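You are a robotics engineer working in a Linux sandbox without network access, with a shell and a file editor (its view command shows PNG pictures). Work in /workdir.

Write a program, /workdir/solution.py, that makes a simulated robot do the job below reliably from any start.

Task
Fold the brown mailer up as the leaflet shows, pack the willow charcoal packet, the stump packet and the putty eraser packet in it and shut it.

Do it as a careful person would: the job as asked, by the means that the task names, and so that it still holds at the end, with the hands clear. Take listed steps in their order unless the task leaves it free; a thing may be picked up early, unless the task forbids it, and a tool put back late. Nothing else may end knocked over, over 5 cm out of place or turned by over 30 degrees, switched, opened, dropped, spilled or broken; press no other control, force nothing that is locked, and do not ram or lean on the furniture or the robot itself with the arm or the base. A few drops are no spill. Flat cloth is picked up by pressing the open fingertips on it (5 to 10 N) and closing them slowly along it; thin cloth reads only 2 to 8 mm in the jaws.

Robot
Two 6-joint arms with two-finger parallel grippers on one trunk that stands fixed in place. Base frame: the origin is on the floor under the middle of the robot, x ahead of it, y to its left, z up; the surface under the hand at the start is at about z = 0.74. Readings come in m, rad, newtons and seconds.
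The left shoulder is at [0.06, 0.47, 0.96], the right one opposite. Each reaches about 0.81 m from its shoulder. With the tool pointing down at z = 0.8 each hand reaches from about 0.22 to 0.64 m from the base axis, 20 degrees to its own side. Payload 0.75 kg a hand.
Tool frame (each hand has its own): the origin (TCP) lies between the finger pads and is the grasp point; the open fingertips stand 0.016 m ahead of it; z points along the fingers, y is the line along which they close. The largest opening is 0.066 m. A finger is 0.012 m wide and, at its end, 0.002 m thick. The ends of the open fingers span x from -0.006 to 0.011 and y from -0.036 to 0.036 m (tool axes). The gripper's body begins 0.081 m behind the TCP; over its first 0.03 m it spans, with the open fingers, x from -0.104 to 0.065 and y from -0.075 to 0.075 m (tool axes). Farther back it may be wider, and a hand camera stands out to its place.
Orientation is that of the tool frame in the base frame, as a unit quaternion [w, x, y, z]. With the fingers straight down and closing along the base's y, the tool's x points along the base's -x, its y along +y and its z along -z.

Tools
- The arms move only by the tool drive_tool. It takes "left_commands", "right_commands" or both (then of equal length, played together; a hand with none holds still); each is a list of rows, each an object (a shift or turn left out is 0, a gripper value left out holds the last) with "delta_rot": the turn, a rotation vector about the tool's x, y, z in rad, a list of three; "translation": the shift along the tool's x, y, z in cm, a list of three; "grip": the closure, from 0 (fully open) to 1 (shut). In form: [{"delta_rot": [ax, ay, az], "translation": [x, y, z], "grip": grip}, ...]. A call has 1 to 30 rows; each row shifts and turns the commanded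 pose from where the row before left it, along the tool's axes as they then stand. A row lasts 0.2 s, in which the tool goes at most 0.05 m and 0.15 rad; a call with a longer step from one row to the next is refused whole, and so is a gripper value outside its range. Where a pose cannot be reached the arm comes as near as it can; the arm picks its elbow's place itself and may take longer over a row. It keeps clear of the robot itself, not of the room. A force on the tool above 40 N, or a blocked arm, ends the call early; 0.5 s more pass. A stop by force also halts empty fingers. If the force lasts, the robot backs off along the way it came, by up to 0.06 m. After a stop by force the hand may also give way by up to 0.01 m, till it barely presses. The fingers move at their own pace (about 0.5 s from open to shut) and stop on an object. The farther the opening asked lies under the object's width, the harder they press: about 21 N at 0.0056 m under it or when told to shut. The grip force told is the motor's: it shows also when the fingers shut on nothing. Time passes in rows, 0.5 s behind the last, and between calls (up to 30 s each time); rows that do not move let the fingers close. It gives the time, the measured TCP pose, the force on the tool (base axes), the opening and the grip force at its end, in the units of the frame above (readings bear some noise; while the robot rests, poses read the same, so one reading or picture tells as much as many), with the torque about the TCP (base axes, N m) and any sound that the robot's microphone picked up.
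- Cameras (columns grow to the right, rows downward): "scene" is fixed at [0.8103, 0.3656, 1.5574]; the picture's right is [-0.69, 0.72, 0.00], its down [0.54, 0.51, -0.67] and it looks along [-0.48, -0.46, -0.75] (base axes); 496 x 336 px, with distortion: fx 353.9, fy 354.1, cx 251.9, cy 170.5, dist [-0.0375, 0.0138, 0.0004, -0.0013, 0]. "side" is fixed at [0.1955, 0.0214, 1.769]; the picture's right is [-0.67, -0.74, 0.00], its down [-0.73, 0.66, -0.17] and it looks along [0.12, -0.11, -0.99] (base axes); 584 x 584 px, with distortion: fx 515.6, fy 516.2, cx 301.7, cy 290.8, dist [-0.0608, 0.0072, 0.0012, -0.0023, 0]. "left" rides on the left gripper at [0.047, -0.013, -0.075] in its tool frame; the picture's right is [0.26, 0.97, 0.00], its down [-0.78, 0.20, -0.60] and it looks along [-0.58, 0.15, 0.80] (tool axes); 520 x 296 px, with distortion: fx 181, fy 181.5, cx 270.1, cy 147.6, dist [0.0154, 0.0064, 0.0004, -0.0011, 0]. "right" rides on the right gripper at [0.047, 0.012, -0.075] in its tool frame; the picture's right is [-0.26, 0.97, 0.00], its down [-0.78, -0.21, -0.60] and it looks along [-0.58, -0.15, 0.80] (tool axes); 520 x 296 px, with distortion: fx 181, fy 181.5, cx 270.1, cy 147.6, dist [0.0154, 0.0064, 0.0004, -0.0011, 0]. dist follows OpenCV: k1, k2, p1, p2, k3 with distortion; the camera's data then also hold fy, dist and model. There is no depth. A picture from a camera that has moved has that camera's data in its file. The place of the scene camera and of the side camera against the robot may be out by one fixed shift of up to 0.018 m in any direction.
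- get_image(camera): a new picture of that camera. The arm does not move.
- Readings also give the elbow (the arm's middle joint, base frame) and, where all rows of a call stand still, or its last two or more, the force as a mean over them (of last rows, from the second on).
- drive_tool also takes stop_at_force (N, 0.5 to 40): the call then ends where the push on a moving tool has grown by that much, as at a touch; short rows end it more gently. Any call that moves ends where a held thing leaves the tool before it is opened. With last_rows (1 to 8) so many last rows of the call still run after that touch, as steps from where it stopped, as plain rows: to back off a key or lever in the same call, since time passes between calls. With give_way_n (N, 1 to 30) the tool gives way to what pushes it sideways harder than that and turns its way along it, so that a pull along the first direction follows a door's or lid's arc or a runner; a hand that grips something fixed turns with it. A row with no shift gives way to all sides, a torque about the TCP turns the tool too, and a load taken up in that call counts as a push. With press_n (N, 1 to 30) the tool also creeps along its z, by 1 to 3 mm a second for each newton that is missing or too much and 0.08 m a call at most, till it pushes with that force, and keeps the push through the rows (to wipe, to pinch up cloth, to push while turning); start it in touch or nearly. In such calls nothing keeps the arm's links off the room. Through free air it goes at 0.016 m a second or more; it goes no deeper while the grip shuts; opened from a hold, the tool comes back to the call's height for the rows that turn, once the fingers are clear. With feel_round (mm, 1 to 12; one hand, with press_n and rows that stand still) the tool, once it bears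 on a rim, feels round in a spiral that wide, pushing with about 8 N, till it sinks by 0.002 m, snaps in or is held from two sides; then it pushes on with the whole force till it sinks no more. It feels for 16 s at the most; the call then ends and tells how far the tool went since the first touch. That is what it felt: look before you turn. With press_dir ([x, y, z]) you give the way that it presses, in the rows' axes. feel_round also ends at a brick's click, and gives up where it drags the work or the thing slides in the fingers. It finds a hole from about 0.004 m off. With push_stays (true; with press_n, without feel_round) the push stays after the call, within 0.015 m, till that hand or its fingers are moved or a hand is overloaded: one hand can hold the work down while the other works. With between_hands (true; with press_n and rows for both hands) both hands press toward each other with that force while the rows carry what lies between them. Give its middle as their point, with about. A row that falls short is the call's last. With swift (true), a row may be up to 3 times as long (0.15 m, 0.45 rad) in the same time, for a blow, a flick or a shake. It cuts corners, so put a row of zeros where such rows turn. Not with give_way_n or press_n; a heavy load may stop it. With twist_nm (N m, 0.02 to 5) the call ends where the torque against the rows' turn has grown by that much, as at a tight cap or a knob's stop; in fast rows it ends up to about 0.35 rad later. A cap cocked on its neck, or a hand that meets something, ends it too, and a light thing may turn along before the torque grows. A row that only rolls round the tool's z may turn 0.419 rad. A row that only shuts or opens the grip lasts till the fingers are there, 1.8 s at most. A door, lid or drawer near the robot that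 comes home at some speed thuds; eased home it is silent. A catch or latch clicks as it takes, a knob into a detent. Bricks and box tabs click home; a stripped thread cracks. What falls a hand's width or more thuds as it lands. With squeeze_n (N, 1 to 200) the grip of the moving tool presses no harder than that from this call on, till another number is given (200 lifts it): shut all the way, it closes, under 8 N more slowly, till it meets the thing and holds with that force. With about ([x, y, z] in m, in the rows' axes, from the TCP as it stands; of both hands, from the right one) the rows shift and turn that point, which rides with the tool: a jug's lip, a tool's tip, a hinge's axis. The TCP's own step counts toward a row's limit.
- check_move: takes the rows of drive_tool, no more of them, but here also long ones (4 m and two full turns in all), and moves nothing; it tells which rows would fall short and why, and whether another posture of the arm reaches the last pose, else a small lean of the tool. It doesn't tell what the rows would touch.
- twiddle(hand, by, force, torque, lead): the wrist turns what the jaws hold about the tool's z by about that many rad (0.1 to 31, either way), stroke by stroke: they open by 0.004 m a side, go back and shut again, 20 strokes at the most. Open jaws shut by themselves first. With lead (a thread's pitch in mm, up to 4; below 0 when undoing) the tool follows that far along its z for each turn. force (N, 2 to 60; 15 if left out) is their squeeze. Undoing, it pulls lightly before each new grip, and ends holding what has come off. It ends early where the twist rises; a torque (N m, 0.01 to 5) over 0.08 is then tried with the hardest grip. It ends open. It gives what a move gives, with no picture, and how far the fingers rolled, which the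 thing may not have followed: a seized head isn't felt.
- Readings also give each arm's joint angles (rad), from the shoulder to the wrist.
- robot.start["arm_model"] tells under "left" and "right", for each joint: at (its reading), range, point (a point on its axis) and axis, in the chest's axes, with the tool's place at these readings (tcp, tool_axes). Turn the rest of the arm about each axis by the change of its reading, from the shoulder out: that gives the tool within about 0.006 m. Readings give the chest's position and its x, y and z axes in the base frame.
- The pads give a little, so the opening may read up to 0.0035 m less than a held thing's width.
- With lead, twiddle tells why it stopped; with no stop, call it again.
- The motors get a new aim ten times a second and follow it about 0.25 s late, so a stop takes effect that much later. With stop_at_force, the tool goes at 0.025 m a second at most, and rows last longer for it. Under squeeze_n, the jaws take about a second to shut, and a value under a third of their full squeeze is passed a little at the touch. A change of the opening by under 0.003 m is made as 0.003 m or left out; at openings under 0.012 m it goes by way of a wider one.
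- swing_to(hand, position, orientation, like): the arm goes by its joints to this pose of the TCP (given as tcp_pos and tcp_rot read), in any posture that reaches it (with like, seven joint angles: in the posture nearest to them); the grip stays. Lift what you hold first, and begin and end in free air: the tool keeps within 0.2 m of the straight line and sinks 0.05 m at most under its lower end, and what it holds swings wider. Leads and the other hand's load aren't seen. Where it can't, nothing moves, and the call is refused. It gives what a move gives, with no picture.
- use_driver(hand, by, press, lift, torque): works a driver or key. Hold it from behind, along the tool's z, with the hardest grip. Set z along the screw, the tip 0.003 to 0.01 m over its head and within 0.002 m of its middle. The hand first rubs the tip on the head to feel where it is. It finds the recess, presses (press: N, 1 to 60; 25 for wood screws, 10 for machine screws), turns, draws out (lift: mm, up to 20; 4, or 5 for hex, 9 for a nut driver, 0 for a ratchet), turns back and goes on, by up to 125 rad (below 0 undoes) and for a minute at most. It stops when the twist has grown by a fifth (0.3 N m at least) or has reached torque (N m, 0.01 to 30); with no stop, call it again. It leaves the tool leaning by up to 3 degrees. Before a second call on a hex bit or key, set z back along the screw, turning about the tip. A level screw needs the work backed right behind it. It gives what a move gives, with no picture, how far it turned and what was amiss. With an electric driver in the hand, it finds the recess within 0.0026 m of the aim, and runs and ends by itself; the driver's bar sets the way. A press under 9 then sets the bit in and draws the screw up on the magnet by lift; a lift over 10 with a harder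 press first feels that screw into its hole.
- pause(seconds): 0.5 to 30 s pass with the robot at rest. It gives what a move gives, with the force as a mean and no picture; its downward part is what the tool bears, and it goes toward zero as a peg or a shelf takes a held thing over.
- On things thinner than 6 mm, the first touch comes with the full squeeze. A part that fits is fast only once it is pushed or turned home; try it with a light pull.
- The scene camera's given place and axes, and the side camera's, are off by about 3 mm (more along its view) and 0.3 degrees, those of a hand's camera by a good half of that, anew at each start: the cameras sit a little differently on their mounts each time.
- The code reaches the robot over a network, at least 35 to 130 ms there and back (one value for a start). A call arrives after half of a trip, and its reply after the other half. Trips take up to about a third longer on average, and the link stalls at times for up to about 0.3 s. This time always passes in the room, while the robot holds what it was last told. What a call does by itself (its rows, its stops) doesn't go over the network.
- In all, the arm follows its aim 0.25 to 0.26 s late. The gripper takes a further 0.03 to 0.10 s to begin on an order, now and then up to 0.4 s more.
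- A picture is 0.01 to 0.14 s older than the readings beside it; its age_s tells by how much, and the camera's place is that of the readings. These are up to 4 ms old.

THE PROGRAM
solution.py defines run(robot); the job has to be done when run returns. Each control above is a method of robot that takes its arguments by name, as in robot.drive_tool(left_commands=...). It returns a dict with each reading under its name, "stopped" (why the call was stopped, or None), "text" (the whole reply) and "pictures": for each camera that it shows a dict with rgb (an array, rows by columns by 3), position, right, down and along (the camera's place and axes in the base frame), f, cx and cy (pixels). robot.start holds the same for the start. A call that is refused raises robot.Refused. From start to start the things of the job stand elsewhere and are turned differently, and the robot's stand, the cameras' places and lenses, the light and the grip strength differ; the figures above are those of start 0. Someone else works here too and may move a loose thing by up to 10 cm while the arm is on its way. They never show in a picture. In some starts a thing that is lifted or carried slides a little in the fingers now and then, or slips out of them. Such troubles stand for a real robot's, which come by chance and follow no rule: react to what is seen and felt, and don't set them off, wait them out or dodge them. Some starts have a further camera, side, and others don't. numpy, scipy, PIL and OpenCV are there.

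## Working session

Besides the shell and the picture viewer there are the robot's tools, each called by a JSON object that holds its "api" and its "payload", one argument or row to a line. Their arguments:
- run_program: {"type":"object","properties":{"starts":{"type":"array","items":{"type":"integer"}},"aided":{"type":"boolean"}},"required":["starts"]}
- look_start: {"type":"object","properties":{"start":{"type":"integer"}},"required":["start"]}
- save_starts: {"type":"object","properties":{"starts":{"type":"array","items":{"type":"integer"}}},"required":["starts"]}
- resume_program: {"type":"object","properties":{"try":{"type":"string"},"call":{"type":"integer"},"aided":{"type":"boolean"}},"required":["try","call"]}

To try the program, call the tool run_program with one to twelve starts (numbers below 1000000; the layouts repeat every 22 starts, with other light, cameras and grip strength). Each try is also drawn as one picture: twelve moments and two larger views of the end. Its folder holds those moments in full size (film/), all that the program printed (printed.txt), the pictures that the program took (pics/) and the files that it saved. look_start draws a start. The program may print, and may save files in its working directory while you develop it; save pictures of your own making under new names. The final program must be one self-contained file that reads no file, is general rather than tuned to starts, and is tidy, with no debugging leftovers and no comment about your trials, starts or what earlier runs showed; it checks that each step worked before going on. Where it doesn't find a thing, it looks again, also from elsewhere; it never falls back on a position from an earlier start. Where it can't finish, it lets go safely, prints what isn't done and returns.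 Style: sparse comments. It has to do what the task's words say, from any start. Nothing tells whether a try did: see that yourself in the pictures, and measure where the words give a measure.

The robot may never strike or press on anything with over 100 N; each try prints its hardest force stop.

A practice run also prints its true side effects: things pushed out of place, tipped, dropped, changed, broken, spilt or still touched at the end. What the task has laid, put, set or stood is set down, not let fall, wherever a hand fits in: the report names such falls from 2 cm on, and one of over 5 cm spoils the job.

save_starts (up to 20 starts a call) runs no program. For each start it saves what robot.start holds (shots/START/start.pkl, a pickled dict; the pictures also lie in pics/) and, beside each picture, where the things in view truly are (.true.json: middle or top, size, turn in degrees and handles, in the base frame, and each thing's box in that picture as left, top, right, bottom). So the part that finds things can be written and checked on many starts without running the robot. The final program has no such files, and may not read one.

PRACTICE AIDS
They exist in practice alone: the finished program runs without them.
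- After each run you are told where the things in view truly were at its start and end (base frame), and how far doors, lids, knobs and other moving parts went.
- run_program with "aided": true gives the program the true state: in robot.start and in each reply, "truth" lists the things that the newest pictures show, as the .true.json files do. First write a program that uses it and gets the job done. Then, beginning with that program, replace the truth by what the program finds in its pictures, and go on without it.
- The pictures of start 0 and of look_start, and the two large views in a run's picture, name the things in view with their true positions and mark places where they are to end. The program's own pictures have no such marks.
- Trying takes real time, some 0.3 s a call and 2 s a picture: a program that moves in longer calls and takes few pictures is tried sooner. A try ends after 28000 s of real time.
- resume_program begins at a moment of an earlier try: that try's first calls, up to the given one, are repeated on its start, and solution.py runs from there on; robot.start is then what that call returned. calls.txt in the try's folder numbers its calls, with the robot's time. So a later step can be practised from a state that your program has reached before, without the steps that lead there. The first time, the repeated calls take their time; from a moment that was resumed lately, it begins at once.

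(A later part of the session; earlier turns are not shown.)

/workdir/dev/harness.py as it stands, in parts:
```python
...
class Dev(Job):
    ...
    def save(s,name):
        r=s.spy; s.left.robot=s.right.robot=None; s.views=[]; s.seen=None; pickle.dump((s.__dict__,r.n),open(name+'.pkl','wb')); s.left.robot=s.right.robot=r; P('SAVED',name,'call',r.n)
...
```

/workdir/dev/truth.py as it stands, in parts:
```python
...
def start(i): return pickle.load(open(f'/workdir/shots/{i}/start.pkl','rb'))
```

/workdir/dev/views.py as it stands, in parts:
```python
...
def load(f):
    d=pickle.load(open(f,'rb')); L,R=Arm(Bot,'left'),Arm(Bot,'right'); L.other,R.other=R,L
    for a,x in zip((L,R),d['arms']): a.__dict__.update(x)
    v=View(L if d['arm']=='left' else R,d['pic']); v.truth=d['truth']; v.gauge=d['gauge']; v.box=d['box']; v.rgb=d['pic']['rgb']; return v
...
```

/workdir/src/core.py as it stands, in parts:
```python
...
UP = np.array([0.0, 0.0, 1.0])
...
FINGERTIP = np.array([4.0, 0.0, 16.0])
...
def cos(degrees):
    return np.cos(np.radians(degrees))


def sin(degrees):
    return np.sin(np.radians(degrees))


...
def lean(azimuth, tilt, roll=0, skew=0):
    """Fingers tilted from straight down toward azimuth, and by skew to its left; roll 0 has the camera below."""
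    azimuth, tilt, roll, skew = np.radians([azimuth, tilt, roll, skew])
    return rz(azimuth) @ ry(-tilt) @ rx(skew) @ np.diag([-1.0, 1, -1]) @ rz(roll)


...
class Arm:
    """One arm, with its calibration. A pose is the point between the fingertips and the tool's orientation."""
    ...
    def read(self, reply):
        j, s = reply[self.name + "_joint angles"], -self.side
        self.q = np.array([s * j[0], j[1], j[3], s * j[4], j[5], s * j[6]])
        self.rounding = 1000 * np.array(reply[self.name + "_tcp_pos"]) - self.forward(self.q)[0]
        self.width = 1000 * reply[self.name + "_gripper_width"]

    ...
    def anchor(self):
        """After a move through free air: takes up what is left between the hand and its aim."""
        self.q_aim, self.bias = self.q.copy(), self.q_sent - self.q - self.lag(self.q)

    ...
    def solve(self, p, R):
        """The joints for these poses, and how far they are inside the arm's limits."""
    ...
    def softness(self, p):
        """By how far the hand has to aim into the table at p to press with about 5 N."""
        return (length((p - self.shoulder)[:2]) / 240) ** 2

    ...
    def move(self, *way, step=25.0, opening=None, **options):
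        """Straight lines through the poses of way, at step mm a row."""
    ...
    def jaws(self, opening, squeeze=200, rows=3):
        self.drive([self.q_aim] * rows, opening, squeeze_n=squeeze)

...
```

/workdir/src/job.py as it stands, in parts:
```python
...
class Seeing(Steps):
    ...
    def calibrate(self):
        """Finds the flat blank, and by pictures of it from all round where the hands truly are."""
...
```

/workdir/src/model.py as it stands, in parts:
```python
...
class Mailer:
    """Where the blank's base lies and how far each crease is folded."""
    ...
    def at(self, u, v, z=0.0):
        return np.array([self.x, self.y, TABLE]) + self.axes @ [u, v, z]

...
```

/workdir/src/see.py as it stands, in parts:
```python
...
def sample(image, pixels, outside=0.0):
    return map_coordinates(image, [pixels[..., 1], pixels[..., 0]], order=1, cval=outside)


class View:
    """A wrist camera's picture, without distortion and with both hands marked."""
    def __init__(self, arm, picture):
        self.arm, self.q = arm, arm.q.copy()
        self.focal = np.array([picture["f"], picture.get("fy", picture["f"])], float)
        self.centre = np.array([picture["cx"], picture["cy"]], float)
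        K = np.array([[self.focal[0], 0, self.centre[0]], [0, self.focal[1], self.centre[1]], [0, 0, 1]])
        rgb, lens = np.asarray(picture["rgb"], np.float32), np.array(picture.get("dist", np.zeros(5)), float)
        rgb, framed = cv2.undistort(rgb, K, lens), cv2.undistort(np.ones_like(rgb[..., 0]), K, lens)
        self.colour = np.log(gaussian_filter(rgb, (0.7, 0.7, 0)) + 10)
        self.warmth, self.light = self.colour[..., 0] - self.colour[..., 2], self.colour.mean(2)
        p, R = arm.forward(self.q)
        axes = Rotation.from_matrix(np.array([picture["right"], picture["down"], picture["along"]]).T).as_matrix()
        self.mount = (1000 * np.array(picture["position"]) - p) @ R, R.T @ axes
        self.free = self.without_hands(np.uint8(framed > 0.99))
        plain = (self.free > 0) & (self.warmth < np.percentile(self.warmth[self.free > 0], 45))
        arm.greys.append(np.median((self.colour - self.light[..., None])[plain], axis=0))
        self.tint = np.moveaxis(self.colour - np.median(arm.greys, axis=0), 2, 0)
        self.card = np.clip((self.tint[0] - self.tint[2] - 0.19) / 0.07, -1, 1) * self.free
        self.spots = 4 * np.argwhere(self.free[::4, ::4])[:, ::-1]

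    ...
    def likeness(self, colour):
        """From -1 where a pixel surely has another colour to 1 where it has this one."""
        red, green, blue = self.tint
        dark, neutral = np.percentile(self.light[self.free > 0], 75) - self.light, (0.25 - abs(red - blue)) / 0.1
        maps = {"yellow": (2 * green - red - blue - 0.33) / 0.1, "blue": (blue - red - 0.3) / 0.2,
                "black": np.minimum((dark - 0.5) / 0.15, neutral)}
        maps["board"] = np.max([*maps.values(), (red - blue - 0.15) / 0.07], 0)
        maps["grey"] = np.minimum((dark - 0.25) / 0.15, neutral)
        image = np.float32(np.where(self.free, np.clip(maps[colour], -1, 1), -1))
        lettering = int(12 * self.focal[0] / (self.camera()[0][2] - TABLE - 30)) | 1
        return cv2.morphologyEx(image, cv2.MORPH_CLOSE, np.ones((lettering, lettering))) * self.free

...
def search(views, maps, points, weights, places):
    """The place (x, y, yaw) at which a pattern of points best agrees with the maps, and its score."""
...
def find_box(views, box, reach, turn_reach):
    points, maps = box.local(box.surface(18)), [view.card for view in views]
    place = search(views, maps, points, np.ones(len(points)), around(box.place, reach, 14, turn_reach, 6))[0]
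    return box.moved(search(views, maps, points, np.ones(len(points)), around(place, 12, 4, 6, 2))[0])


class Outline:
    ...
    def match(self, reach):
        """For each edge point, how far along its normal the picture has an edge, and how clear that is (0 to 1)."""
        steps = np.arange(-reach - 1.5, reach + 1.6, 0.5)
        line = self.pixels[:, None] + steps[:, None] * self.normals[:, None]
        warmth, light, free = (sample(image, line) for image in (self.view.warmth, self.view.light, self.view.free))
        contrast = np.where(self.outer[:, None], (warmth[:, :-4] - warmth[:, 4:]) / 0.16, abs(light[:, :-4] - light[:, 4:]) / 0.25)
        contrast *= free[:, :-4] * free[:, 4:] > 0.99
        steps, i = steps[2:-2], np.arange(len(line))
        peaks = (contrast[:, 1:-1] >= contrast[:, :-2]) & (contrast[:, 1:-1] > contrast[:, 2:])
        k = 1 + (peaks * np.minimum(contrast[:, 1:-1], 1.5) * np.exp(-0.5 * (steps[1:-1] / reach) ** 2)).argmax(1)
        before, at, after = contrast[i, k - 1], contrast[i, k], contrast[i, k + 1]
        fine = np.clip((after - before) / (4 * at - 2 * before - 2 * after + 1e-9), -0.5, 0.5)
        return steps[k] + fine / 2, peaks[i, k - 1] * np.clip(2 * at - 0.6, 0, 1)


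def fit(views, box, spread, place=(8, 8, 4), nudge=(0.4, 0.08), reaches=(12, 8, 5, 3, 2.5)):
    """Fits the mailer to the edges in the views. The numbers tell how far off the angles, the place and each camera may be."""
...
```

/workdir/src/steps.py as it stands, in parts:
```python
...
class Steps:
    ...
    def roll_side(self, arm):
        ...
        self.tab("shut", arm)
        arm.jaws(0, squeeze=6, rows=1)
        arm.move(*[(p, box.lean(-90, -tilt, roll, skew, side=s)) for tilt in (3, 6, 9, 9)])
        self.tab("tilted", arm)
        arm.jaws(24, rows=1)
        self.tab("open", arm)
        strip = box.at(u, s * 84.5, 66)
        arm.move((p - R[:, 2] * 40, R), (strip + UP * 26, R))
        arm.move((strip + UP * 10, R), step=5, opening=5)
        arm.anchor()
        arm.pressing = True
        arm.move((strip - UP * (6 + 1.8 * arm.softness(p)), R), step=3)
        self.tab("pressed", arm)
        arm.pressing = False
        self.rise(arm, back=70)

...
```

```bash
cd /workdir && cat dev/relook.py dev/respot.py dev/views.py; nproc; free -g | head -2
```

```text
"python3 dev/relook.py RUN [numbers]: locate again offline; with numbers draws them"
import sys; sys.path[:0]=['/workdir/dev']
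from views import *
from vis import *
from mont import mont
import time
def ab(k): return k.replace('left ','L').replace('right ','R').replace('front ear','fe').replace('back ear','be')
if __name__=='__main__':
  ims=[]
  for run in sys.argv[1].split(','):
    for f in sorted(glob.glob(f'/workdir/runs/{run}/l0*.pkl')):
        n=int(f[-8:-4])
        if sys.argv[2:] and str(n) not in sys.argv[2:]: continue
        d=pickle.load(open(f,'rb')); vs=[load(f'/workdir/runs/{run}/v%04d.pkl'%k) for k in d['views']]; t=time.time(); e=locate(vs[-2:],d["before"],d["loose"],d.get("fixed",{k for k in PANELS if k.split()[-1] not in("lid","tuck","wing")}),28); b=d['truth']
        print(run,n,vs[0].arm.name[0],e.place-b.place,'ag %.2f'%e.agreement,' '.join('%s %.0f>%.0f(%.0f)'%(ab(k),d['before'].angles[k],e.angles[k],b.angles[k]) for k in b.angles if k in d['seen'] and (k in d['loose'] or abs(e.angles[k]-b.angles[k])>3)),'%.1fs'%(time.time()-t))
        if sys.argv[2:]: ims+=[draw(vs[0],e)]
  if ims: mont(ims,'/workdir/v/a.png',2,0.7 if len(ims)>2 else 0.9,['']*len(ims))
import sys; sys.path[:0]=['/workdir/dev']
from views import *
from job import PACKETS
from multiprocessing import Pool
def one(f):
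    try: v=load(f)
    except Exception as e: return None
    t=v.truth.get('willow charcoal packet'); st=v.truth.get('stump packet')
    if not t or v.arm.name!='right' or t.get('tilt',0)>5: return None
    c=1000*np.array(t['centre']); pl=G(v.gauge,[c[0],c[1],t['yaw']]); lev=c[2]-748
    if lev>20: return None
    if st and abs(st['centre'][2]-0.767)<0.004 and lev<10: return None
    lev=18 if lev>10 else 2.8
    pts=cuboid((115,40,16),pl,lev)
    px=v.project(pts); m=np.zeros(v.free.shape,np.uint8); cv2.fillConvexPoly(m,cv2.convexHull(np.int32(px)),1)
    H=v.heights(v.box)
    vis=((m>0)&(v.free>0)&(H<lev+16)).sum()/ConvexHull(px).volume
    if vis<0.6: return None
    o=[]
    for col in ('black','grey'):
        L=v.likeness(col)*(H<lev+16)
        for spans in (pl[:2,None]+[-50,50],((190,680),(-620,420))):
            p,q=find_block(v,L,(115,40,16),lev,spans); e=p-pl; e[2]=wrap(e[2],180); o.append((q,*e))
    return f,lev,v.camera()[0][2]-TABLE,vis,np.array(o)
fs=sorted(glob.glob('runs/089_*/v0[3-5]*.pkl')+glob.glob('runs/093_*/v0[3-5]*.pkl')+glob.glob('runs/088_*/v0[3-5]*.pkl'))
R=[r for r in Pool(2).map(one,fs) if r]
pickle.dump(R,open('v/respot.pkl','wb'))
print(len(R))
for r in R:
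    o=r[4]
    if min(o[0,0],o[2,0])<0.62 or abs(o[:,1:]).max()>6: print(r[0][5:-4],'lev %.0f h %.0f vis %.2f'%r[1:4],*[np.round(x,2) for x in o[[0,2,3]]])
for nm,sel in (('close board',lambda r:r[1]>10 and r[2]<215),('far board',lambda r:r[1]>10 and r[2]>215),('box',lambda r:r[1]<10)):
    A=np.array([r[4] for r in R if sel(r)]); print(nm,len(A),'q',A[:,[0,2],0].mean(0),A[:,[0,2],0].min(0),'rms',np.sqrt((A[:,[0,2],1:]**2).mean(0)).ravel())
"rebuilds saved views offline"
import sys,glob,pickle; sys.path[:0]=['/workdir/src','/workdir/dev']
from see import *
np.set_printoptions(precision=2,suppress=True,linewidth=200)
_start=pickle.load(open('/workdir/shots/0/start.pkl','rb'))
class Bot: start=_start
def load(f):
    d=pickle.load(open(f,'rb')); L,R=Arm(Bot,'left'),Arm(Bot,'right'); L.other,R.other=R,L
    for a,x in zip((L,R),d['arms']): a.__dict__.update(x)
    v=View(L if d['arm']=='left' else R,d['pic']); v.truth=d['truth']; v.gauge=d['gauge']; v.box=d['box']; v.rgb=d['pic']['rgb']; return v
def G(g,place): return np.r_[(rz(np.radians(g[2]))@[*place[:2],0])[:2]+g[:2],place[2]+g[2]]
2
               total        used        free      shared  buff/cache   available
Mem:               3           0           3           0           0           3
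```

```bash
cd /workdir && cp src/see.py old/see_101.py && python3 - <<'E'
p='src/see.py'; s=open(p).read()
def sub(a,b):
    global s
    assert s.count(a)==1,(a,s.count(a)); s=s.replace(a,b)
sub('''        self.warmth, self.light = self.colour[..., 0] - self.colour[..., 2], self.colour.mean(2)
''','''        self.warmth, self.light = self.colour[..., 0] - self.colour[..., 2], self.colour.mean(2)
        # By what factor overexposure in red and green has shrunk the differences in colour.
        self.glare = 1 + gaussian_filter(np.clip((rgb[..., :2] - 246) / 6, 0, 1) @ [0.9, 3], 2)
''')
sub('''        self.tint = np.moveaxis(self.colour - np.median(arm.greys, axis=0), 2, 0)
        self.card = np.clip((self.tint[0] - self.tint[2] - 0.19) / 0.07, -1, 1) * self.free
''','''        grey = np.median(arm.greys, axis=0)
        self.tint, self.brown = np.moveaxis(self.colour - grey, 2, 0), self.warmth * self.glare - grey[0] + grey[2]
        self.card = np.clip((self.brown - 0.19) / 0.07, -1, 1) * self.free
''')
sub('''(red - blue - 0.15) / 0.07], 0)''','''(self.brown - 0.15) / 0.07], 0)''')
sub('''        contrast *= free[:, :-4] * free[:, 4:] > 0.99
''','''        contrast *= (free[:, :-4] * free[:, 4:] > 0.99) * sample(self.view.glare, self.pixels - 3 * self.normals)[:, None]
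''')
open(p,'w').write(s)
E
cat > dev/cal127.py <<'E'
"calibration offline on the pictures of an unaided try"
import sys,json,glob,pickle; sys.path[:0]=['/workdir/src','/workdir/dev']
from job import *
from PIL import Image
np.set_printoptions(precision=2,suppress=True,linewidth=200)
st=pickle.load(open('/workdir/shots/127/start.pkl','rb'))
class Bot: start=st
L,R=Arm(Bot,'left'),Arm(Bot,'right'); L.other,R.other=R,L
M={a.name:View(a,st['pictures'][a.name]).mount for a in (L,R)}; L.greys=[];R.greys=[]
box=Mailer(375,150,0); outlines=[]; ims=[]
for f in sorted(glob.glob('/workdir/runs/101_start127/pics/*.json'))[4:18]:
    pic=json.load(open(f)); pic['rgb']=np.asarray(Image.open(f[:-4]+'png').convert('RGB')); a=L if 'left' in f else R
    A=Rotation.from_matrix(np.array([pic['right'],pic['down'],pic['along']]).T).as_matrix(); Rt=A@M[a.name][1].T; p=1000*np.array(pic['position'])-Rt@M[a.name][0]
    o,s=a.offsets,a.shift; a.offsets,a.shift=np.zeros(6),np.zeros(3); a.q=a.solve(p+Rt@FINGERTIP,Rt)[0]; a.offsets,a.shift=o,s
    b=a.other; b.q=b.solve(np.array([260.0,560.0*b.side,980.0]),lean(20*b.side,10))[0]
    view=View(a,pic)
    bx=find_box([view],box,*((56,12) if outlines else (182,54)))
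    bx,outline=fit([view],bx,{},place=(0.01,0.01,0.01),nudge=(30,6),reaches=(16,12,8,5,3,2.5))
    e=0
    if bx.agreement>0.5:
        outlines+=outline; box,e=calibrate((L,R),outlines,box if len(outlines)>1 else bx)
    print(f[-14:],'%.2f'%bx.agreement,box.place,'%.2f'%e,a.greys[-1])
    ims.append(np.uint8(127+127*view.card))
for a in (L,R): print(np.degrees(a.offsets),a.shift,a.mount)
Image.fromarray(np.vstack([np.hstack(ims[i:i+4]) for i in (0,4,8)])).resize((1560,666)).save('/workdir/v/a.png')
E
python3 dev/cal127.py
```

```text
/005_left.json 0.85 [366.35  85.81  11.14] 0.18 [-0.  0.  0.]
/009_left.json 0.73 [367.65  87.05  11.71] 0.33 [-0.03  0.    0.02]
/014_left.json 0.76 [363.72  88.51  10.31] 0.39 [-0.01  0.    0.  ]
/018_left.json 0.84 [363.99  87.19   9.76] 0.34 [-0.  0.  0.]
/022_left.json 0.78 [363.41  87.67   9.84] 0.33 [-0.01  0.    0.  ]
/025_left.json 0.71 [363.57  87.51   9.83] 0.40 [-0.  0.  0.]
031_right.json 0.85 [359.98  87.47   9.5 ] 0.40 [-0.02  0.01  0.01]
035_right.json 0.82 [353.51  87.53   8.47] 0.40 [-0.01  0.    0.01]
038_right.json 0.78 [357.71  86.14   9.08] 0.40 [-0.  0.  0.]
044_right.json 0.84 [357.96  85.23   9.13] 0.44 [-0.  0.  0.]
048_right.json 0.83 [357.96  84.65   9.14] 0.40 [-0.  0.  0.]
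051_right.json 0.73 [357.3   84.56   9.05] 0.41 [ 0.  0. -0.]
055_right.json 0.84 [357.77  84.5    9.12] 0.42 [-0.  0. -0.]
/061_left.json 0.81 [357.21  84.36   9.19] 0.42 [-0.02  0.01  0.01]
[-0.81  0.03 -0.24  2.46  0.16  1.06] [-1.19  1.16 -0.76] [ 0.78  0.07  0.31 -0.32 -0.13 -0.1 ]
[ 0.37 -0.19 -0.22  0.2   0.24  0.22] [ 1.21 -1.16  1.59] [ 2.07  1.83 -1.51 -0.27 -0.03 -0.04]
```

View /workdir/v/a.png

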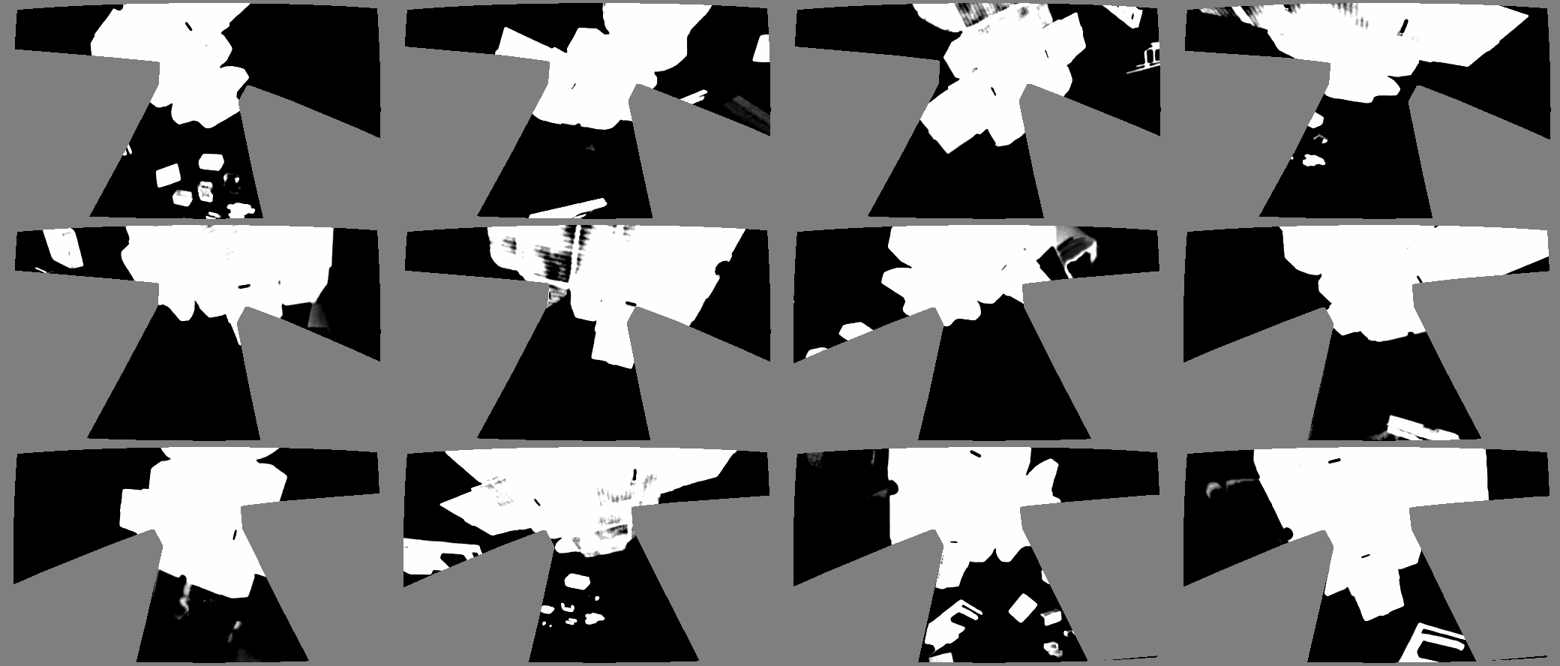

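```bash
cd /workdir && sed -i 's/(self.warmth < np.percentile(self.warmth\[self.free > 0\], 45))/(self.warmth <= np.percentile(self.warmth[self.free > 0], 45))/' src/see.py && python3 - <<'E'
import glob,re,numpy as np
rows=[]
for f in sorted(glob.glob('runs/09[389]_start*/log.txt')+glob.glob('runs/100_start*/log.txt')+glob.glob('runs/089_start*/log.txt')):
    L=open(f).read().split('\n'); place=None
    for i,l in enumerate(L):
        m=re.match(r'look . #\d+ t\d+ \((\S+) (\S+) (\S+)\)',l)
        if m: place=[float(x) for x in m.groups()]
        m=re.match(r'\s+pressed #\d+ \[(.*?)\] tab \[(.*?)\] w (\S+) at \[(.*?)\]',l)
        if m:
            A=[float(x) for x in m.group(1).split()]; at=[float(x) for x in m.group(4).split()]; s=np.sign(at[1])
            y=np.radians(place[2]); p=np.array(place[:2])+s*84.5*np.array([-np.sin(y),np.cos(y)]); soft=(np.linalg.norm(p-[60,470*s])/240)**2
            click=[('tilt' if any('tilted' in x for x in L[j:i]) else 'press') for j in range(i-6,i) if 'click' in L[j]]
            rows.append((s,soft,A[1],at[1]*s,at[2],at[0],f[5:-8],click))
for s in (1,-1):
    R=[r for r in rows if r[0]==s]; A=np.array([r[1:6] for r in R]); print('side',s,len(R),'mean',A.mean(0).round(1),'sd',A.std(0).round(1),'min',A.min(0).round(1),'max',A.max(0).round(1),'press clicks',sum('press' in r[7] for r in R),'none',sum(not r[7] for r in R))
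    for r in sorted(R,key=lambda r:r[2])[:10]: print('  ',np.round(r[1:6],1),r[6:])
E
for r in 094 101; do for d in runs/${r}_start*; do :; done; done; grep -h "wall top" runs/101_start134/*.txt | head -3 | cut -c1-300; ls runs/101_start134
```

```text
side 1 54 mean [ 2.8 88.2 82.3 66.7 -3.1] sd [ 0.3 15.5  3.   1.5  2. ] min [ 2.1  1.  69.3 57.9 -7.3] max [ 3.  94.3 86.3 69.1  3.1] press clicks 3 none 3
   [ 2.7  1.  76.7 57.9  1.1] ('093_start66', [])
   [ 2.4 40.6 69.3 67.   3.1] ('099_start108', [])
   [ 2.9 44.8 71.4 67.9  1. ] ('099_start110', [])
   [ 2.3 80.6 82.5 66.3 -4.4] ('093_start67', ['tilt'])
   [ 2.9 81.1 83.1 65.7 -4.1] ('100_start123', ['tilt'])
   [ 2.9 83.5 84.2 67.  -3.2] ('099_start113', ['tilt'])
   [ 2.7 84.3 83.5 65.4 -2.8] ('089_start59', ['tilt'])
   [ 2.9 86.6 84.5 66.8 -4.6] ('089_start46', ['tilt'])
   [ 3.  87.  81.3 68.  -3.9] ('093_start77', ['tilt'])
   [ 2.9 87.2 82.3 66.8 -2.6] ('089_start47', ['tilt'])
side -1 50 mean [ 5.9 91.4 81.4 68.3  0.5] sd [0.1 3.1 1.6 1.3 1.9] min [ 5.7 84.4 76.9 65.4 -4.2] max [ 6.3 94.2 85.1 71.   5.1] press clicks 35 none 0
   [ 5.9 84.4 81.  67.7 -1.8] ('098_start91', ['press'])
   [ 5.9 84.9 82.5 69.1 -0.1] ('089_start56', ['press'])
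   [ 5.7 85.3 83.4 71.   0.4] ('093_start73', ['press'])
   [ 5.9 85.6 82.1 67.9  1.5] ('098_start100', ['press'])
   [ 5.9 86.2 81.1 68.9  2. ] ('089_start59', ['press'])
   [ 5.9 86.6 82.  67.3  1.7] ('089_start65', ['press'])
   [ 5.9 86.8 81.5 69.3 -1.2] ('099_start111', ['press'])
   [ 5.9 86.9 80.3 67.9  0.1] ('089_start44', ['tilt'])
   [ 5.9 87.5 82.8 66.4  3.2] ('098_start101', ['tilt'])
   [ 6.  88.  81.1 67.2  0.6] ('093_start70', ['press'])
calls.txt
film
film.png
pics
printed.txt
solution.py
```

```bash
cd /workdir && python3 - <<'E'
import glob,re,numpy as np
rows=[]
for f in sorted(glob.glob('runs/09[389]_start*/log.txt')+glob.glob('runs/100_start*/log.txt')+glob.glob('runs/089_start*/log.txt')):
    L=open(f).read().split('\n')
    for i,l in enumerate(L):
        m=re.match(r'\s+pressed #\d+ \[(.*?)\] tab \[(.*?)\] w (\S+) at \[(.*?)\]',l)
        if m:
            A=[float(x) for x in m.group(1).split()]; at=[float(x) for x in m.group(4).split()]; s=np.sign(at[1])
            o=[x for x in L[i-3:i] if ' open #' in x]; O=[float(x) for x in re.search(r'\[(.*?)\]',o[0]).group(1).split()] if o else [0,0,0]
            if A[1]>60: rows.append((s,A[1],at[1]*s,at[2],at[0],A[0],O[1],float(m.group(3))))
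A=np.array(rows)
from PIL import Image,ImageDraw
im=Image.new('RGB',(1200,400),'white'); d=ImageDraw.Draw(im)
for k,(col,lo,hi,name) in enumerate(((2,76,88,'v'),(3,64,72,'z'),(6,60,95,'top before'))):
    d.text((k*400+10,5),f'{name} {lo}..{hi}; top 78..96',fill='black'); d.rectangle((k*400,0,k*400+399,399),outline='black')
    for r in A:
        x=k*400+400*(r[col]-lo)/(hi-lo); y=400-400*(r[1]-78)/18; d.ellipse((x-3,y-3,x+3,y+3),fill='red' if r[0]>0 else 'blue')
im.save('v/a.png')
for s in (1,-1): print(s,np.corrcoef(A[A[:,0]==s,1:].T)[0].round(2),np.percentile(A[A[:,0]==s,1],[5,10,25,50]))
E
grep -A1 " open #" runs/098_start91/log.txt runs/098_start100/log.txt runs/100_start123/log.txt | cut -c1-200;  grep  " pressed #" runs/098_start91/log.txt runs/098_start100/log.txt runs/100_start123/log.txt | cut -c1-200
```

```text
1 [ 1.   -0.01  0.15  0.06  0.2  -0.11 -0.48] [83.9 87.  89.8 93.9]
-1 [ 1.   -0.18 -0.14  0.25 -0.13  0.06 -0.43] [85.435 86.56  89.325 93.1  ]
runs/098_start91/log.txt:    open #261 [89.6 79.8 99.5] tab [80.78, 1.62] w 23.9 at [-8.1 86.5  9.2] f/b 88 90 tilt 0 
runs/098_start91/log.txt-    pressed #265 [90.4 92.  87.4] tab [80.79, 0.06] w 6.5 at [-5.8 82.2 66.1] f/b 90 90 tilt 0 
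--
runs/098_start91/log.txt:    open #353 [ 89.7  76.4 102.8] tab [-80.75, 2.01] w 23.2 at [ -1.1 -85.8   7.4] f/b 91 90 tilt 0 
runs/098_start91/log.txt-  call 356 ['heard: click']
--
runs/098_start100/log.txt:    open #233 [89.7 79.8 99.5] tab [80.78, 1.61] w 23.4 at [-4.8 88.6  7.3] f/b 88 91 tilt 0 
runs/098_start100/log.txt-    pressed #237 [90.5 94.2 85.1] tab [80.7, -0.21] w 5.6 at [-3.1 78.4 67.3] f/b 90 91 tilt 0 
--
runs/098_start100/log.txt:    open #325 [ 89.7  76.7 102.5] tab [-80.74, 1.97] w 23.4 at [ -1.2 -85.9   8.2] f/b 91 90 tilt 0 
runs/098_start100/log.txt-  call 328 ['heard: click']
--
runs/100_start123/log.txt:    open #264 [89.6 80.  99.2] tab [80.66, 1.6] w 24.1 at [-7.9 85.6  9. ] f/b 88 90 tilt 0 
runs/100_start123/log.txt-    pressed #268 [90.4 81.1 98.2] tab [80.75, 1.36] w 6.7 at [-4.1 83.1 65.7] f/b 90 90 tilt 0 
--
runs/100_start123/log.txt:    open #365 [ 89.7  77.4 101.8] tab [-80.72, 1.89] w 23.7 at [ -3.7 -86.    6.3] f/b 91 90 tilt 0 
runs/100_start123/log.txt-  call 368 ['heard: click']
runs/098_start91/log.txt:    pressed #265 [90.4 92.  87.4] tab [80.79, 0.06] w 6.5 at [-5.8 82.2 66.1] f/b 90 90 tilt 0 
runs/098_start91/log.txt:    pressed #357 [90.5 84.4 94.9] tab [-80.7, 0.96] w 6.5 at [ -1.8 -81.   67.7] f/b 91 90 tilt 0 
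runs/098_start100/log.txt:    pressed #237 [90.5 94.2 85.1] tab [80.7, -0.21] w 5.6 at [-3.1 78.4 67.3] f/b 90 91 tilt 0 
runs/098_start100/log.txt:    pressed #329 [90.5 85.6 93.7] tab [-80.69, 0.81] w 7.3 at [  1.5 -82.1  67.9] f/b 91 90 tilt 0 
runs/100_start123/log.txt:    pressed #268 [90.4 81.1 98.2] tab [80.75, 1.36] w 6.7 at [-4.1 83.1 65.7] f/b 90 90 tilt 0 
runs/100_start123/log.txt:    pressed #369 [90.5 94.1 85.4] tab [-80.92, -0.2] w 4.8 at [ -0.5 -85.1  66.1] f/b 91 90 tilt 0 
```

View /workdir/v/a.png

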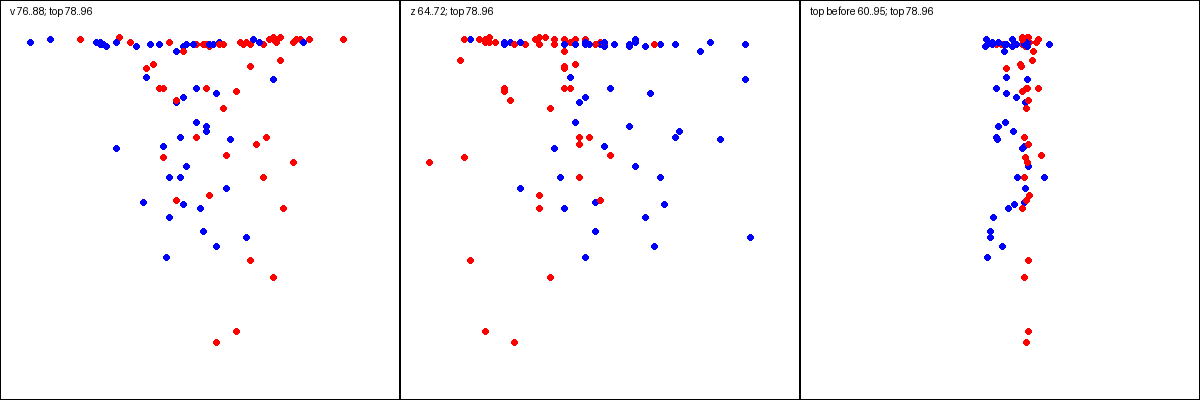

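```bash
cd /workdir && python3 - <<'E'
p='src/steps.py'; s=open(p).read()
a='''        arm.move((strip + UP * 10, R), step=5, opening=5)
        arm.anchor()
        arm.pressing = True
        arm.move((strip - UP * (6 + 1.8 * arm.softness(p)), R), step=3)
        self.tab("pressed", arm)
        arm.pressing = False
'''
b='''        for opening in (5, 0):
            arm.move((strip + UP * 10, R), step=5)
            arm.jaws(opening, rows=1)
            arm.anchor()
            arm.pressing = True
            arm.move((strip - UP * (2 + 2.45 * arm.softness(p)), R), step=3)
            self.tab("pressed", arm)
            arm.pressing = False
'''
assert s.count(a)==1; open(p,'w').write(s.replace(a,b))
E
cat > dev/bright.py <<'E'
import glob,numpy as np,sys
from PIL import Image
rows=[]
for d in sorted(glob.glob('/workdir/shots/*')):
    s=int(d.split('/')[-1]); ims=[np.asarray(Image.open(f'{d}/pics/000_{c}.png').convert('RGB'))[:100].astype(float) for c in ('left','right')]
    cast=[]
    for i in ims:
        w=np.log((i[...,0]+10)/(i[...,2]+10)); m=(w<np.percentile(w,25))&(i.mean(2)>60); cast.append(np.median(w[m]) if m.any() else 0)
    rows.append((s,*[np.percentile(i[...,1],80) for i in ims],*[(i[...,1]>=250).mean() for i in ims],*cast))
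print(len(rows))
f=lambda r:'%d: %.0f %.0f clip %.2f %.2f cast %.2f %.2f'%r
for r in sorted(rows,key=lambda r:-max(r[1:3])-100*max(r[3:5]))[:10]: print('bright',f(r))
for r in sorted(rows,key=lambda r:min(r[1:3]))[:4]: print('dark',f(r))
for r in sorted(rows,key=lambda r:-max(r[5:7]))[:4]: print('warm',f(r))
for r in sorted(rows,key=lambda r:min(r[5:7]))[:4]: print('cold',f(r))
E
```

```text
(no output)
```

{"api": "save_starts", "payload": {
  "starts": [2000,2001,2002,2003,2004,2005,2006,2007,2008,2009,2010,2011,2012,2013,2014,2015,2016,2017,2018,2019]
}}

```text
shots/2000: start.pkl, pics/000_scene.true.json, pics/000_right.true.json, pics/000_left.true.json, pics/000_side.true.json
shots/2001: start.pkl, pics/000_scene.true.json, pics/000_right.true.json, pics/000_left.true.json, pics/000_side.true.json
shots/2002: start.pkl, pics/000_scene.true.json, pics/000_right.true.json, pics/000_left.true.json, pics/000_side.true.json
shots/2003: start.pkl, pics/000_scene.true.json, pics/000_right.true.json, pics/000_left.true.json, pics/000_side.true.json
shots/2004: start.pkl, pics/000_scene.true.json, pics/000_right.true.json, pics/000_left.true.json, pics/000_side.true.json
shots/2005: start.pkl, pics/000_scene.true.json, pics/000_right.true.json, pics/000_left.true.json, pics/000_side.true.json
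shots/2006: start.pkl, pics/000_scene.true.json, pics/000_right.true.json, pics/000_left.true.json, pics/000_side.true.json
shots/2007: start.pkl, pics/000_scene.true.json, pics/000_right.true.json, pics/000_left.true.json, pics/000_side.true.json
shots/2008: start.pkl, pics/000_scene.true.json, pics/000_right.true.json, pics/000_left.true.json, pics/000_side.true.json
shots/2009: start.pkl, pics/000_scene.true.json, pics/000_right.true.json, pics/000_left.true.json, pics/000_side.true.json
shots/2010: start.pkl, pics/000_scene.true.json, pics/000_right.true.json, pics/000_left.true.json, pics/000_side.true.json
shots/2011: start.pkl, pics/000_scene.true.json, pics/000_right.true.json, pics/000_left.true.json, pics/000_side.true.json
shots/2012: start.pkl, pics/000_scene.true.json, pics/000_right.true.json, pics/000_left.true.json, pics/000_side.true.json
shots/2013: start.pkl, pics/000_scene.true.json, pics/000_right.true.json, pics/000_left.true.json, pics/000_side.true.json
shots/2014: start.pkl, pics/000_scene.true.json, pics/000_right.true.json, pics/000_left.true.json, pics/000_side.true.json
shots/2015: start.pkl, pics/000_scene.true.json, pics/000_right.true.json, pics/000_left.true.json, pics/000_side.true.json
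shots/2016: start.pkl, pics/000_scene.true.json, pics/000_right.true.json, pics/000_left.true.json, pics/000_side.true.json
shots/2017: start.pkl, pics/000_scene.true.json, pics/000_right.true.json, pics/000_left.true.json, pics/000_side.true.json
shots/2018: start.pkl, pics/000_scene.true.json, pics/000_right.true.json, pics/000_left.true.json, pics/000_side.true.json
shots/2019: start.pkl, pics/000_scene.true.json, pics/000_right.true.json, pics/000_left.true.json, pics/000_side.true.json
```

{"api": "save_starts", "payload": {
  "starts": [2020,2021,2022,2023,2024,2025,2026,2027,2028,2029,2030,2031,2032,2033,2034,2035,2036,2037,2038,2039]
}}

```text
shots/2020: start.pkl, pics/000_scene.true.json, pics/000_right.true.json, pics/000_left.true.json, pics/000_side.true.json
shots/2021: start.pkl, pics/000_scene.true.json, pics/000_right.true.json, pics/000_left.true.json, pics/000_side.true.json
shots/2022: start.pkl, pics/000_scene.true.json, pics/000_right.true.json, pics/000_left.true.json, pics/000_side.true.json
shots/2023: start.pkl, pics/000_scene.true.json, pics/000_right.true.json, pics/000_left.true.json, pics/000_side.true.json
shots/2024: start.pkl, pics/000_scene.true.json, pics/000_right.true.json, pics/000_left.true.json, pics/000_side.true.json
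shots/2025: start.pkl, pics/000_scene.true.json, pics/000_right.true.json, pics/000_left.true.json, pics/000_side.true.json
shots/2026: start.pkl, pics/000_scene.true.json, pics/000_right.true.json, pics/000_left.true.json, pics/000_side.true.json
shots/2027: start.pkl, pics/000_scene.true.json, pics/000_right.true.json, pics/000_left.true.json, pics/000_side.true.json
shots/2028: start.pkl, pics/000_scene.true.json, pics/000_right.true.json, pics/000_left.true.json, pics/000_side.true.json
shots/2029: start.pkl, pics/000_scene.true.json, pics/000_right.true.json, pics/000_left.true.json, pics/000_side.true.json
shots/2030: start.pkl, pics/000_scene.true.json, pics/000_right.true.json, pics/000_left.true.json, pics/000_side.true.json
shots/2031: start.pkl, pics/000_scene.true.json, pics/000_right.true.json, pics/000_left.true.json, pics/000_side.true.json
shots/2032: start.pkl, pics/000_scene.true.json, pics/000_right.true.json, pics/000_left.true.json, pics/000_side.true.json
shots/2033: start.pkl, pics/000_scene.true.json, pics/000_right.true.json, pics/000_left.true.json, pics/000_side.true.json
shots/2034: start.pkl, pics/000_scene.true.json, pics/000_right.true.json, pics/000_left.true.json, pics/000_side.true.json
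shots/2035: start.pkl, pics/000_scene.true.json, pics/000_right.true.json, pics/000_left.true.json, pics/000_side.true.json
shots/2036: start.pkl, pics/000_scene.true.json, pics/000_right.true.json, pics/000_left.true.json, pics/000_side.true.json
shots/2037: start.pkl, pics/000_scene.true.json, pics/000_right.true.json, pics/000_left.true.json, pics/000_side.true.json
shots/2038: start.pkl, pics/000_scene.true.json, pics/000_right.true.json, pics/000_left.true.json, pics/000_side.true.json
shots/2039: start.pkl, pics/000_scene.true.json, pics/000_right.true.json, pics/000_left.true.json, pics/000_side.true.json
```

{"api": "save_starts", "payload": {
  "starts": [2040,2041,2042,2043,2044,2045,2046,2047,2048,2049,2050,2051,2052,2053,2054,2055,2056,2057,2058,2059]
}}

```text
shots/2040: start.pkl, pics/000_scene.true.json, pics/000_right.true.json, pics/000_left.true.json, pics/000_side.true.json
shots/2041: start.pkl, pics/000_scene.true.json, pics/000_right.true.json, pics/000_left.true.json, pics/000_side.true.json
shots/2042: start.pkl, pics/000_scene.true.json, pics/000_right.true.json, pics/000_left.true.json, pics/000_side.true.json
shots/2043: start.pkl, pics/000_scene.true.json, pics/000_right.true.json, pics/000_left.true.json, pics/000_side.true.json
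shots/2044: start.pkl, pics/000_scene.true.json, pics/000_right.true.json, pics/000_left.true.json, pics/000_side.true.json
shots/2045: start.pkl, pics/000_scene.true.json, pics/000_right.true.json, pics/000_left.true.json, pics/000_side.true.json
shots/2046: start.pkl, pics/000_scene.true.json, pics/000_right.true.json, pics/000_left.true.json, pics/000_side.true.json
shots/2047: start.pkl, pics/000_scene.true.json, pics/000_right.true.json, pics/000_left.true.json, pics/000_side.true.json
shots/2048: start.pkl, pics/000_scene.true.json, pics/000_right.true.json, pics/000_left.true.json, pics/000_side.true.json
shots/2049: start.pkl, pics/000_scene.true.json, pics/000_right.true.json, pics/000_left.true.json, pics/000_side.true.json
shots/2050: start.pkl, pics/000_scene.true.json, pics/000_right.true.json, pics/000_left.true.json, pics/000_side.true.json
shots/2051: start.pkl, pics/000_scene.true.json, pics/000_right.true.json, pics/000_left.true.json, pics/000_side.true.json
shots/2052: start.pkl, pics/000_scene.true.json, pics/000_right.true.json, pics/000_left.true.json, pics/000_side.true.json
shots/2053: start.pkl, pics/000_scene.true.json, pics/000_right.true.json, pics/000_left.true.json, pics/000_side.true.json
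shots/2054: start.pkl, pics/000_scene.true.json, pics/000_right.true.json, pics/000_left.true.json, pics/000_side.true.json
shots/2055: start.pkl, pics/000_scene.true.json, pics/000_right.true.json, pics/000_left.true.json, pics/000_side.true.json
shots/2056: start.pkl, pics/000_scene.true.json, pics/000_right.true.json, pics/000_left.true.json, pics/000_side.true.json
shots/2057: start.pkl, pics/000_scene.true.json, pics/000_right.true.json, pics/000_left.true.json, pics/000_side.true.json
shots/2058: start.pkl, pics/000_scene.true.json, pics/000_right.true.json, pics/000_left.true.json, pics/000_side.true.json
shots/2059: start.pkl, pics/000_scene.true.json, pics/000_right.true.json, pics/000_left.true.json, pics/000_side.true.json
```

{"api": "save_starts", "payload": {
  "starts": [2060,2061,2062,2063,2064,2065,2066,2067,2068,2069,2070,2071,2072,2073,2074,2075,2076,2077,2078,2079]
}}

```text
shots/2060: start.pkl, pics/000_scene.true.json, pics/000_right.true.json, pics/000_left.true.json, pics/000_side.true.json
shots/2061: start.pkl, pics/000_scene.true.json, pics/000_right.true.json, pics/000_left.true.json, pics/000_side.true.json
shots/2062: start.pkl, pics/000_scene.true.json, pics/000_right.true.json, pics/000_left.true.json, pics/000_side.true.json
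shots/2063: start.pkl, pics/000_scene.true.json, pics/000_right.true.json, pics/000_left.true.json, pics/000_side.true.json
shots/2064: start.pkl, pics/000_scene.true.json, pics/000_right.true.json, pics/000_left.true.json, pics/000_side.true.json
shots/2065: start.pkl, pics/000_scene.true.json, pics/000_right.true.json, pics/000_left.true.json, pics/000_side.true.json
shots/2066: start.pkl, pics/000_scene.true.json, pics/000_right.true.json, pics/000_left.true.json, pics/000_side.true.json
shots/2067: start.pkl, pics/000_scene.true.json, pics/000_right.true.json, pics/000_left.true.json, pics/000_side.true.json
shots/2068: start.pkl, pics/000_scene.true.json, pics/000_right.true.json, pics/000_left.true.json, pics/000_side.true.json
shots/2069: start.pkl, pics/000_scene.true.json, pics/000_right.true.json, pics/000_left.true.json, pics/000_side.true.json
shots/2070: start.pkl, pics/000_scene.true.json, pics/000_right.true.json, pics/000_left.true.json, pics/000_side.true.json
shots/2071: start.pkl, pics/000_scene.true.json, pics/000_right.true.json, pics/000_left.true.json, pics/000_side.true.json
shots/2072: start.pkl, pics/000_scene.true.json, pics/000_right.true.json, pics/000_left.true.json, pics/000_side.true.json
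shots/2073: start.pkl, pics/000_scene.true.json, pics/000_right.true.json, pics/000_left.true.json, pics/000_side.true.json
shots/2074: start.pkl, pics/000_scene.true.json, pics/000_right.true.json, pics/000_left.true.json, pics/000_side.true.json
shots/2075: start.pkl, pics/000_scene.true.json, pics/000_right.true.json, pics/000_left.true.json, pics/000_side.true.json
shots/2076: start.pkl, pics/000_scene.true.json, pics/000_right.true.json, pics/000_left.true.json, pics/000_side.true.json
shots/2077: start.pkl, pics/000_scene.true.json, pics/000_right.true.json, pics/000_left.true.json, pics/000_side.true.json
shots/2078: start.pkl, pics/000_scene.true.json, pics/000_right.true.json, pics/000_left.true.json, pics/000_side.true.json
shots/2079: start.pkl, pics/000_scene.true.json, pics/000_right.true.json, pics/000_left.true.json, pics/000_side.true.json
```

{"api": "save_starts", "payload": {
  "starts": [2080,2081,2082,2083,2084,2085,2086,2087,2088,2089,2090,2091,2092,2093,2094,2095,2096,2097,2098,2099]
}}

```text
shots/2080: start.pkl, pics/000_scene.true.json, pics/000_right.true.json, pics/000_left.true.json, pics/000_side.true.json
shots/2081: start.pkl, pics/000_scene.true.json, pics/000_right.true.json, pics/000_left.true.json, pics/000_side.true.json
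shots/2082: start.pkl, pics/000_scene.true.json, pics/000_right.true.json, pics/000_left.true.json, pics/000_side.true.json
shots/2083: start.pkl, pics/000_scene.true.json, pics/000_right.true.json, pics/000_left.true.json, pics/000_side.true.json
shots/2084: start.pkl, pics/000_scene.true.json, pics/000_right.true.json, pics/000_left.true.json, pics/000_side.true.json
shots/2085: start.pkl, pics/000_scene.true.json, pics/000_right.true.json, pics/000_left.true.json, pics/000_side.true.json
shots/2086: start.pkl, pics/000_scene.true.json, pics/000_right.true.json, pics/000_left.true.json, pics/000_side.true.json
shots/2087: start.pkl, pics/000_scene.true.json, pics/000_right.true.json, pics/000_left.true.json, pics/000_side.true.json
shots/2088: start.pkl, pics/000_scene.true.json, pics/000_right.true.json, pics/000_left.true.json, pics/000_side.true.json
shots/2089: start.pkl, pics/000_scene.true.json, pics/000_right.true.json, pics/000_left.true.json, pics/000_side.true.json
shots/2090: start.pkl, pics/000_scene.true.json, pics/000_right.true.json, pics/000_left.true.json, pics/000_side.true.json
shots/2091: start.pkl, pics/000_scene.true.json, pics/000_right.true.json, pics/000_left.true.json, pics/000_side.true.json
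shots/2092: start.pkl, pics/000_scene.true.json, pics/000_right.true.json, pics/000_left.true.json, pics/000_side.true.json
shots/2093: start.pkl, pics/000_scene.true.json, pics/000_right.true.json, pics/000_left.true.json, pics/000_side.true.json
shots/2094: start.pkl, pics/000_scene.true.json, pics/000_right.true.json, pics/000_left.true.json, pics/000_side.true.json
shots/2095: start.pkl, pics/000_scene.true.json, pics/000_right.true.json, pics/000_left.true.json, pics/000_side.true.json
shots/2096: start.pkl, pics/000_scene.true.json, pics/000_right.true.json, pics/000_left.true.json, pics/000_side.true.json
shots/2097: start.pkl, pics/000_scene.true.json, pics/000_right.true.json, pics/000_left.true.json, pics/000_side.true.json
shots/2098: start.pkl, pics/000_scene.true.json, pics/000_right.true.json, pics/000_left.true.json, pics/000_side.true.json
shots/2099: start.pkl, pics/000_scene.true.json, pics/000_right.true.json, pics/000_left.true.json, pics/000_side.true.json
```

```bash
cd /workdir && python3 dev/bright.py; df -h /workdir | tail -1
```

```text
161
bright 127: 255 255 clip 0.78 0.43 cast -0.02 -0.02
bright 1015: 189 246 clip 0.00 0.15 cast 0.03 0.02
bright 2097: 187 238 clip 0.00 0.02 cast 0.05 0.07
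bright 2090: 221 200 clip 0.03 0.00 cast -0.15 -0.02
bright 2094: 196 223 clip 0.00 0.00 cast 0.10 0.04
bright 23: 194 221 clip 0.00 0.01 cast 0.04 0.05
bright 2040: 218 166 clip 0.00 0.00 cast -0.03 -0.08
bright 2021: 214 183 clip 0.01 0.00 cast -0.05 -0.01
bright 1019: 198 213 clip 0.00 0.00 cast -0.02 -0.07
bright 2072: 213 187 clip 0.00 0.00 cast 0.01 0.01
dark 35: 152 131 clip 0.00 0.00 cast -0.03 0.03
dark 1018: 132 152 clip 0.00 0.00 cast 0.01 0.04
dark 1010: 160 134 clip 0.00 0.00 cast 0.01 0.04
dark 2067: 136 164 clip 0.00 0.00 cast -0.06 -0.05
warm 2014: 154 159 clip 0.00 0.00 cast 0.11 0.17
warm 0: 158 179 clip 0.00 0.00 cast 0.03 0.16
warm 2012: 146 155 clip 0.00 0.00 cast 0.16 0.10
warm 2076: 172 152 clip 0.00 0.00 cast 0.12 -0.02
cold 2081: 169 178 clip 0.00 0.00 cast -0.13 -0.20
cold 2010: 202 168 clip 0.00 0.00 cast -0.20 -0.10
cold 2098: 188 197 clip 0.00 0.00 cast -0.10 -0.15
cold 2090: 221 200 clip 0.03 0.00 cast -0.15 -0.02
/dev/vda        252G  8.3G   73G  11% /
```

```bash
cd /workdir && diff -r old/src_100 src -x __pycache__ | head -90; ls runs | tail -3; cp dev/full.py solution.py; cat solution.py; python3 dev/dry.py 5 | tail -3
```

```text
diff -r -x __pycache__ old/src_100/job.py src/job.py
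210c210,211
<                 if len(arm.load) and arm.width > 20:
---
>                 arm.wait(1)
>                 if len(arm.load) and arm.width > 30:
221a223,224
>             with suppress(Trouble):
>                 self.park(arm)
444a448
>         self.park(self.right)
497,500c501
<         job.free_hands()
<     for arm in (job.left, job.right):
<         with suppress(Trouble):
<             job.park(arm)
---
>     job.free_hands()
diff -r -x __pycache__ old/src_100/see.py src/see.py
19a20,21
>         # By what factor overexposure in red and green has shrunk the differences in colour.
>         self.glare = 1 + gaussian_filter(np.clip((rgb[..., :2] - 246) / 6, 0, 1) @ [0.9, 3], 2)
24c26
<         plain = (self.free > 0) & (self.warmth < np.percentile(self.warmth[self.free > 0], 45))
---
>         plain = (self.free > 0) & (self.warmth <= np.percentile(self.warmth[self.free > 0], 45))
26,27c28,30
<         self.tint = np.moveaxis(self.colour - np.median(arm.greys, axis=0), 2, 0)
<         self.card = np.clip((self.tint[0] - self.tint[2] - 0.19) / 0.07, -1, 1) * self.free
---
>         grey = np.median(arm.greys, axis=0)
>         self.tint, self.brown = np.moveaxis(self.colour - grey, 2, 0), self.warmth * self.glare - grey[0] + grey[2]
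>         self.card = np.clip((self.brown - 0.19) / 0.07, -1, 1) * self.free
61c64
<         maps["board"] = np.max([*maps.values(), (red - blue - 0.15) / 0.07], 0)
---
>         maps["board"] = np.max([*maps.values(), (self.brown - 0.15) / 0.07], 0)
133c136
<         contrast *= free[:, :-4] * free[:, 4:] > 0.99
---
>         contrast *= (free[:, :-4] * free[:, 4:] > 0.99) * sample(self.view.glare, self.pixels - 3 * self.normals)[:, None]
diff -r -x __pycache__ old/src_100/steps.py src/steps.py
282,287c282,289
<         arm.move((strip + UP * 10, R), step=5, opening=5)
<         arm.anchor()
<         arm.pressing = True
<         arm.move((strip - UP * (6 + 1.8 * arm.softness(p)), R), step=3)
<         self.tab("pressed", arm)
<         arm.pressing = False
---
>         for opening in (5, 0):
>             arm.move((strip + UP * 10, R), step=5)
>             arm.jaws(opening, rows=1)
>             arm.anchor()
>             arm.pressing = True
>             arm.move((strip - UP * (2 + 2.45 * arm.softness(p)), R), step=3)
>             self.tab("pressed", arm)
>             arm.pressing = False
101_start135
101_start136
101_start137
import sys; sys.path.insert(0,'/workdir/dev')
from harness import *
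@guarded
def run(robot): parts(begin(robot,check=False))
start 5  margins 15 14 16 17 16 13 6 21 15 17 26 14 14 14 14 14 14 9 time 989
    right back ear right_ear/at_side/sweep_ear | room 5 [401. -99. 778.]
```

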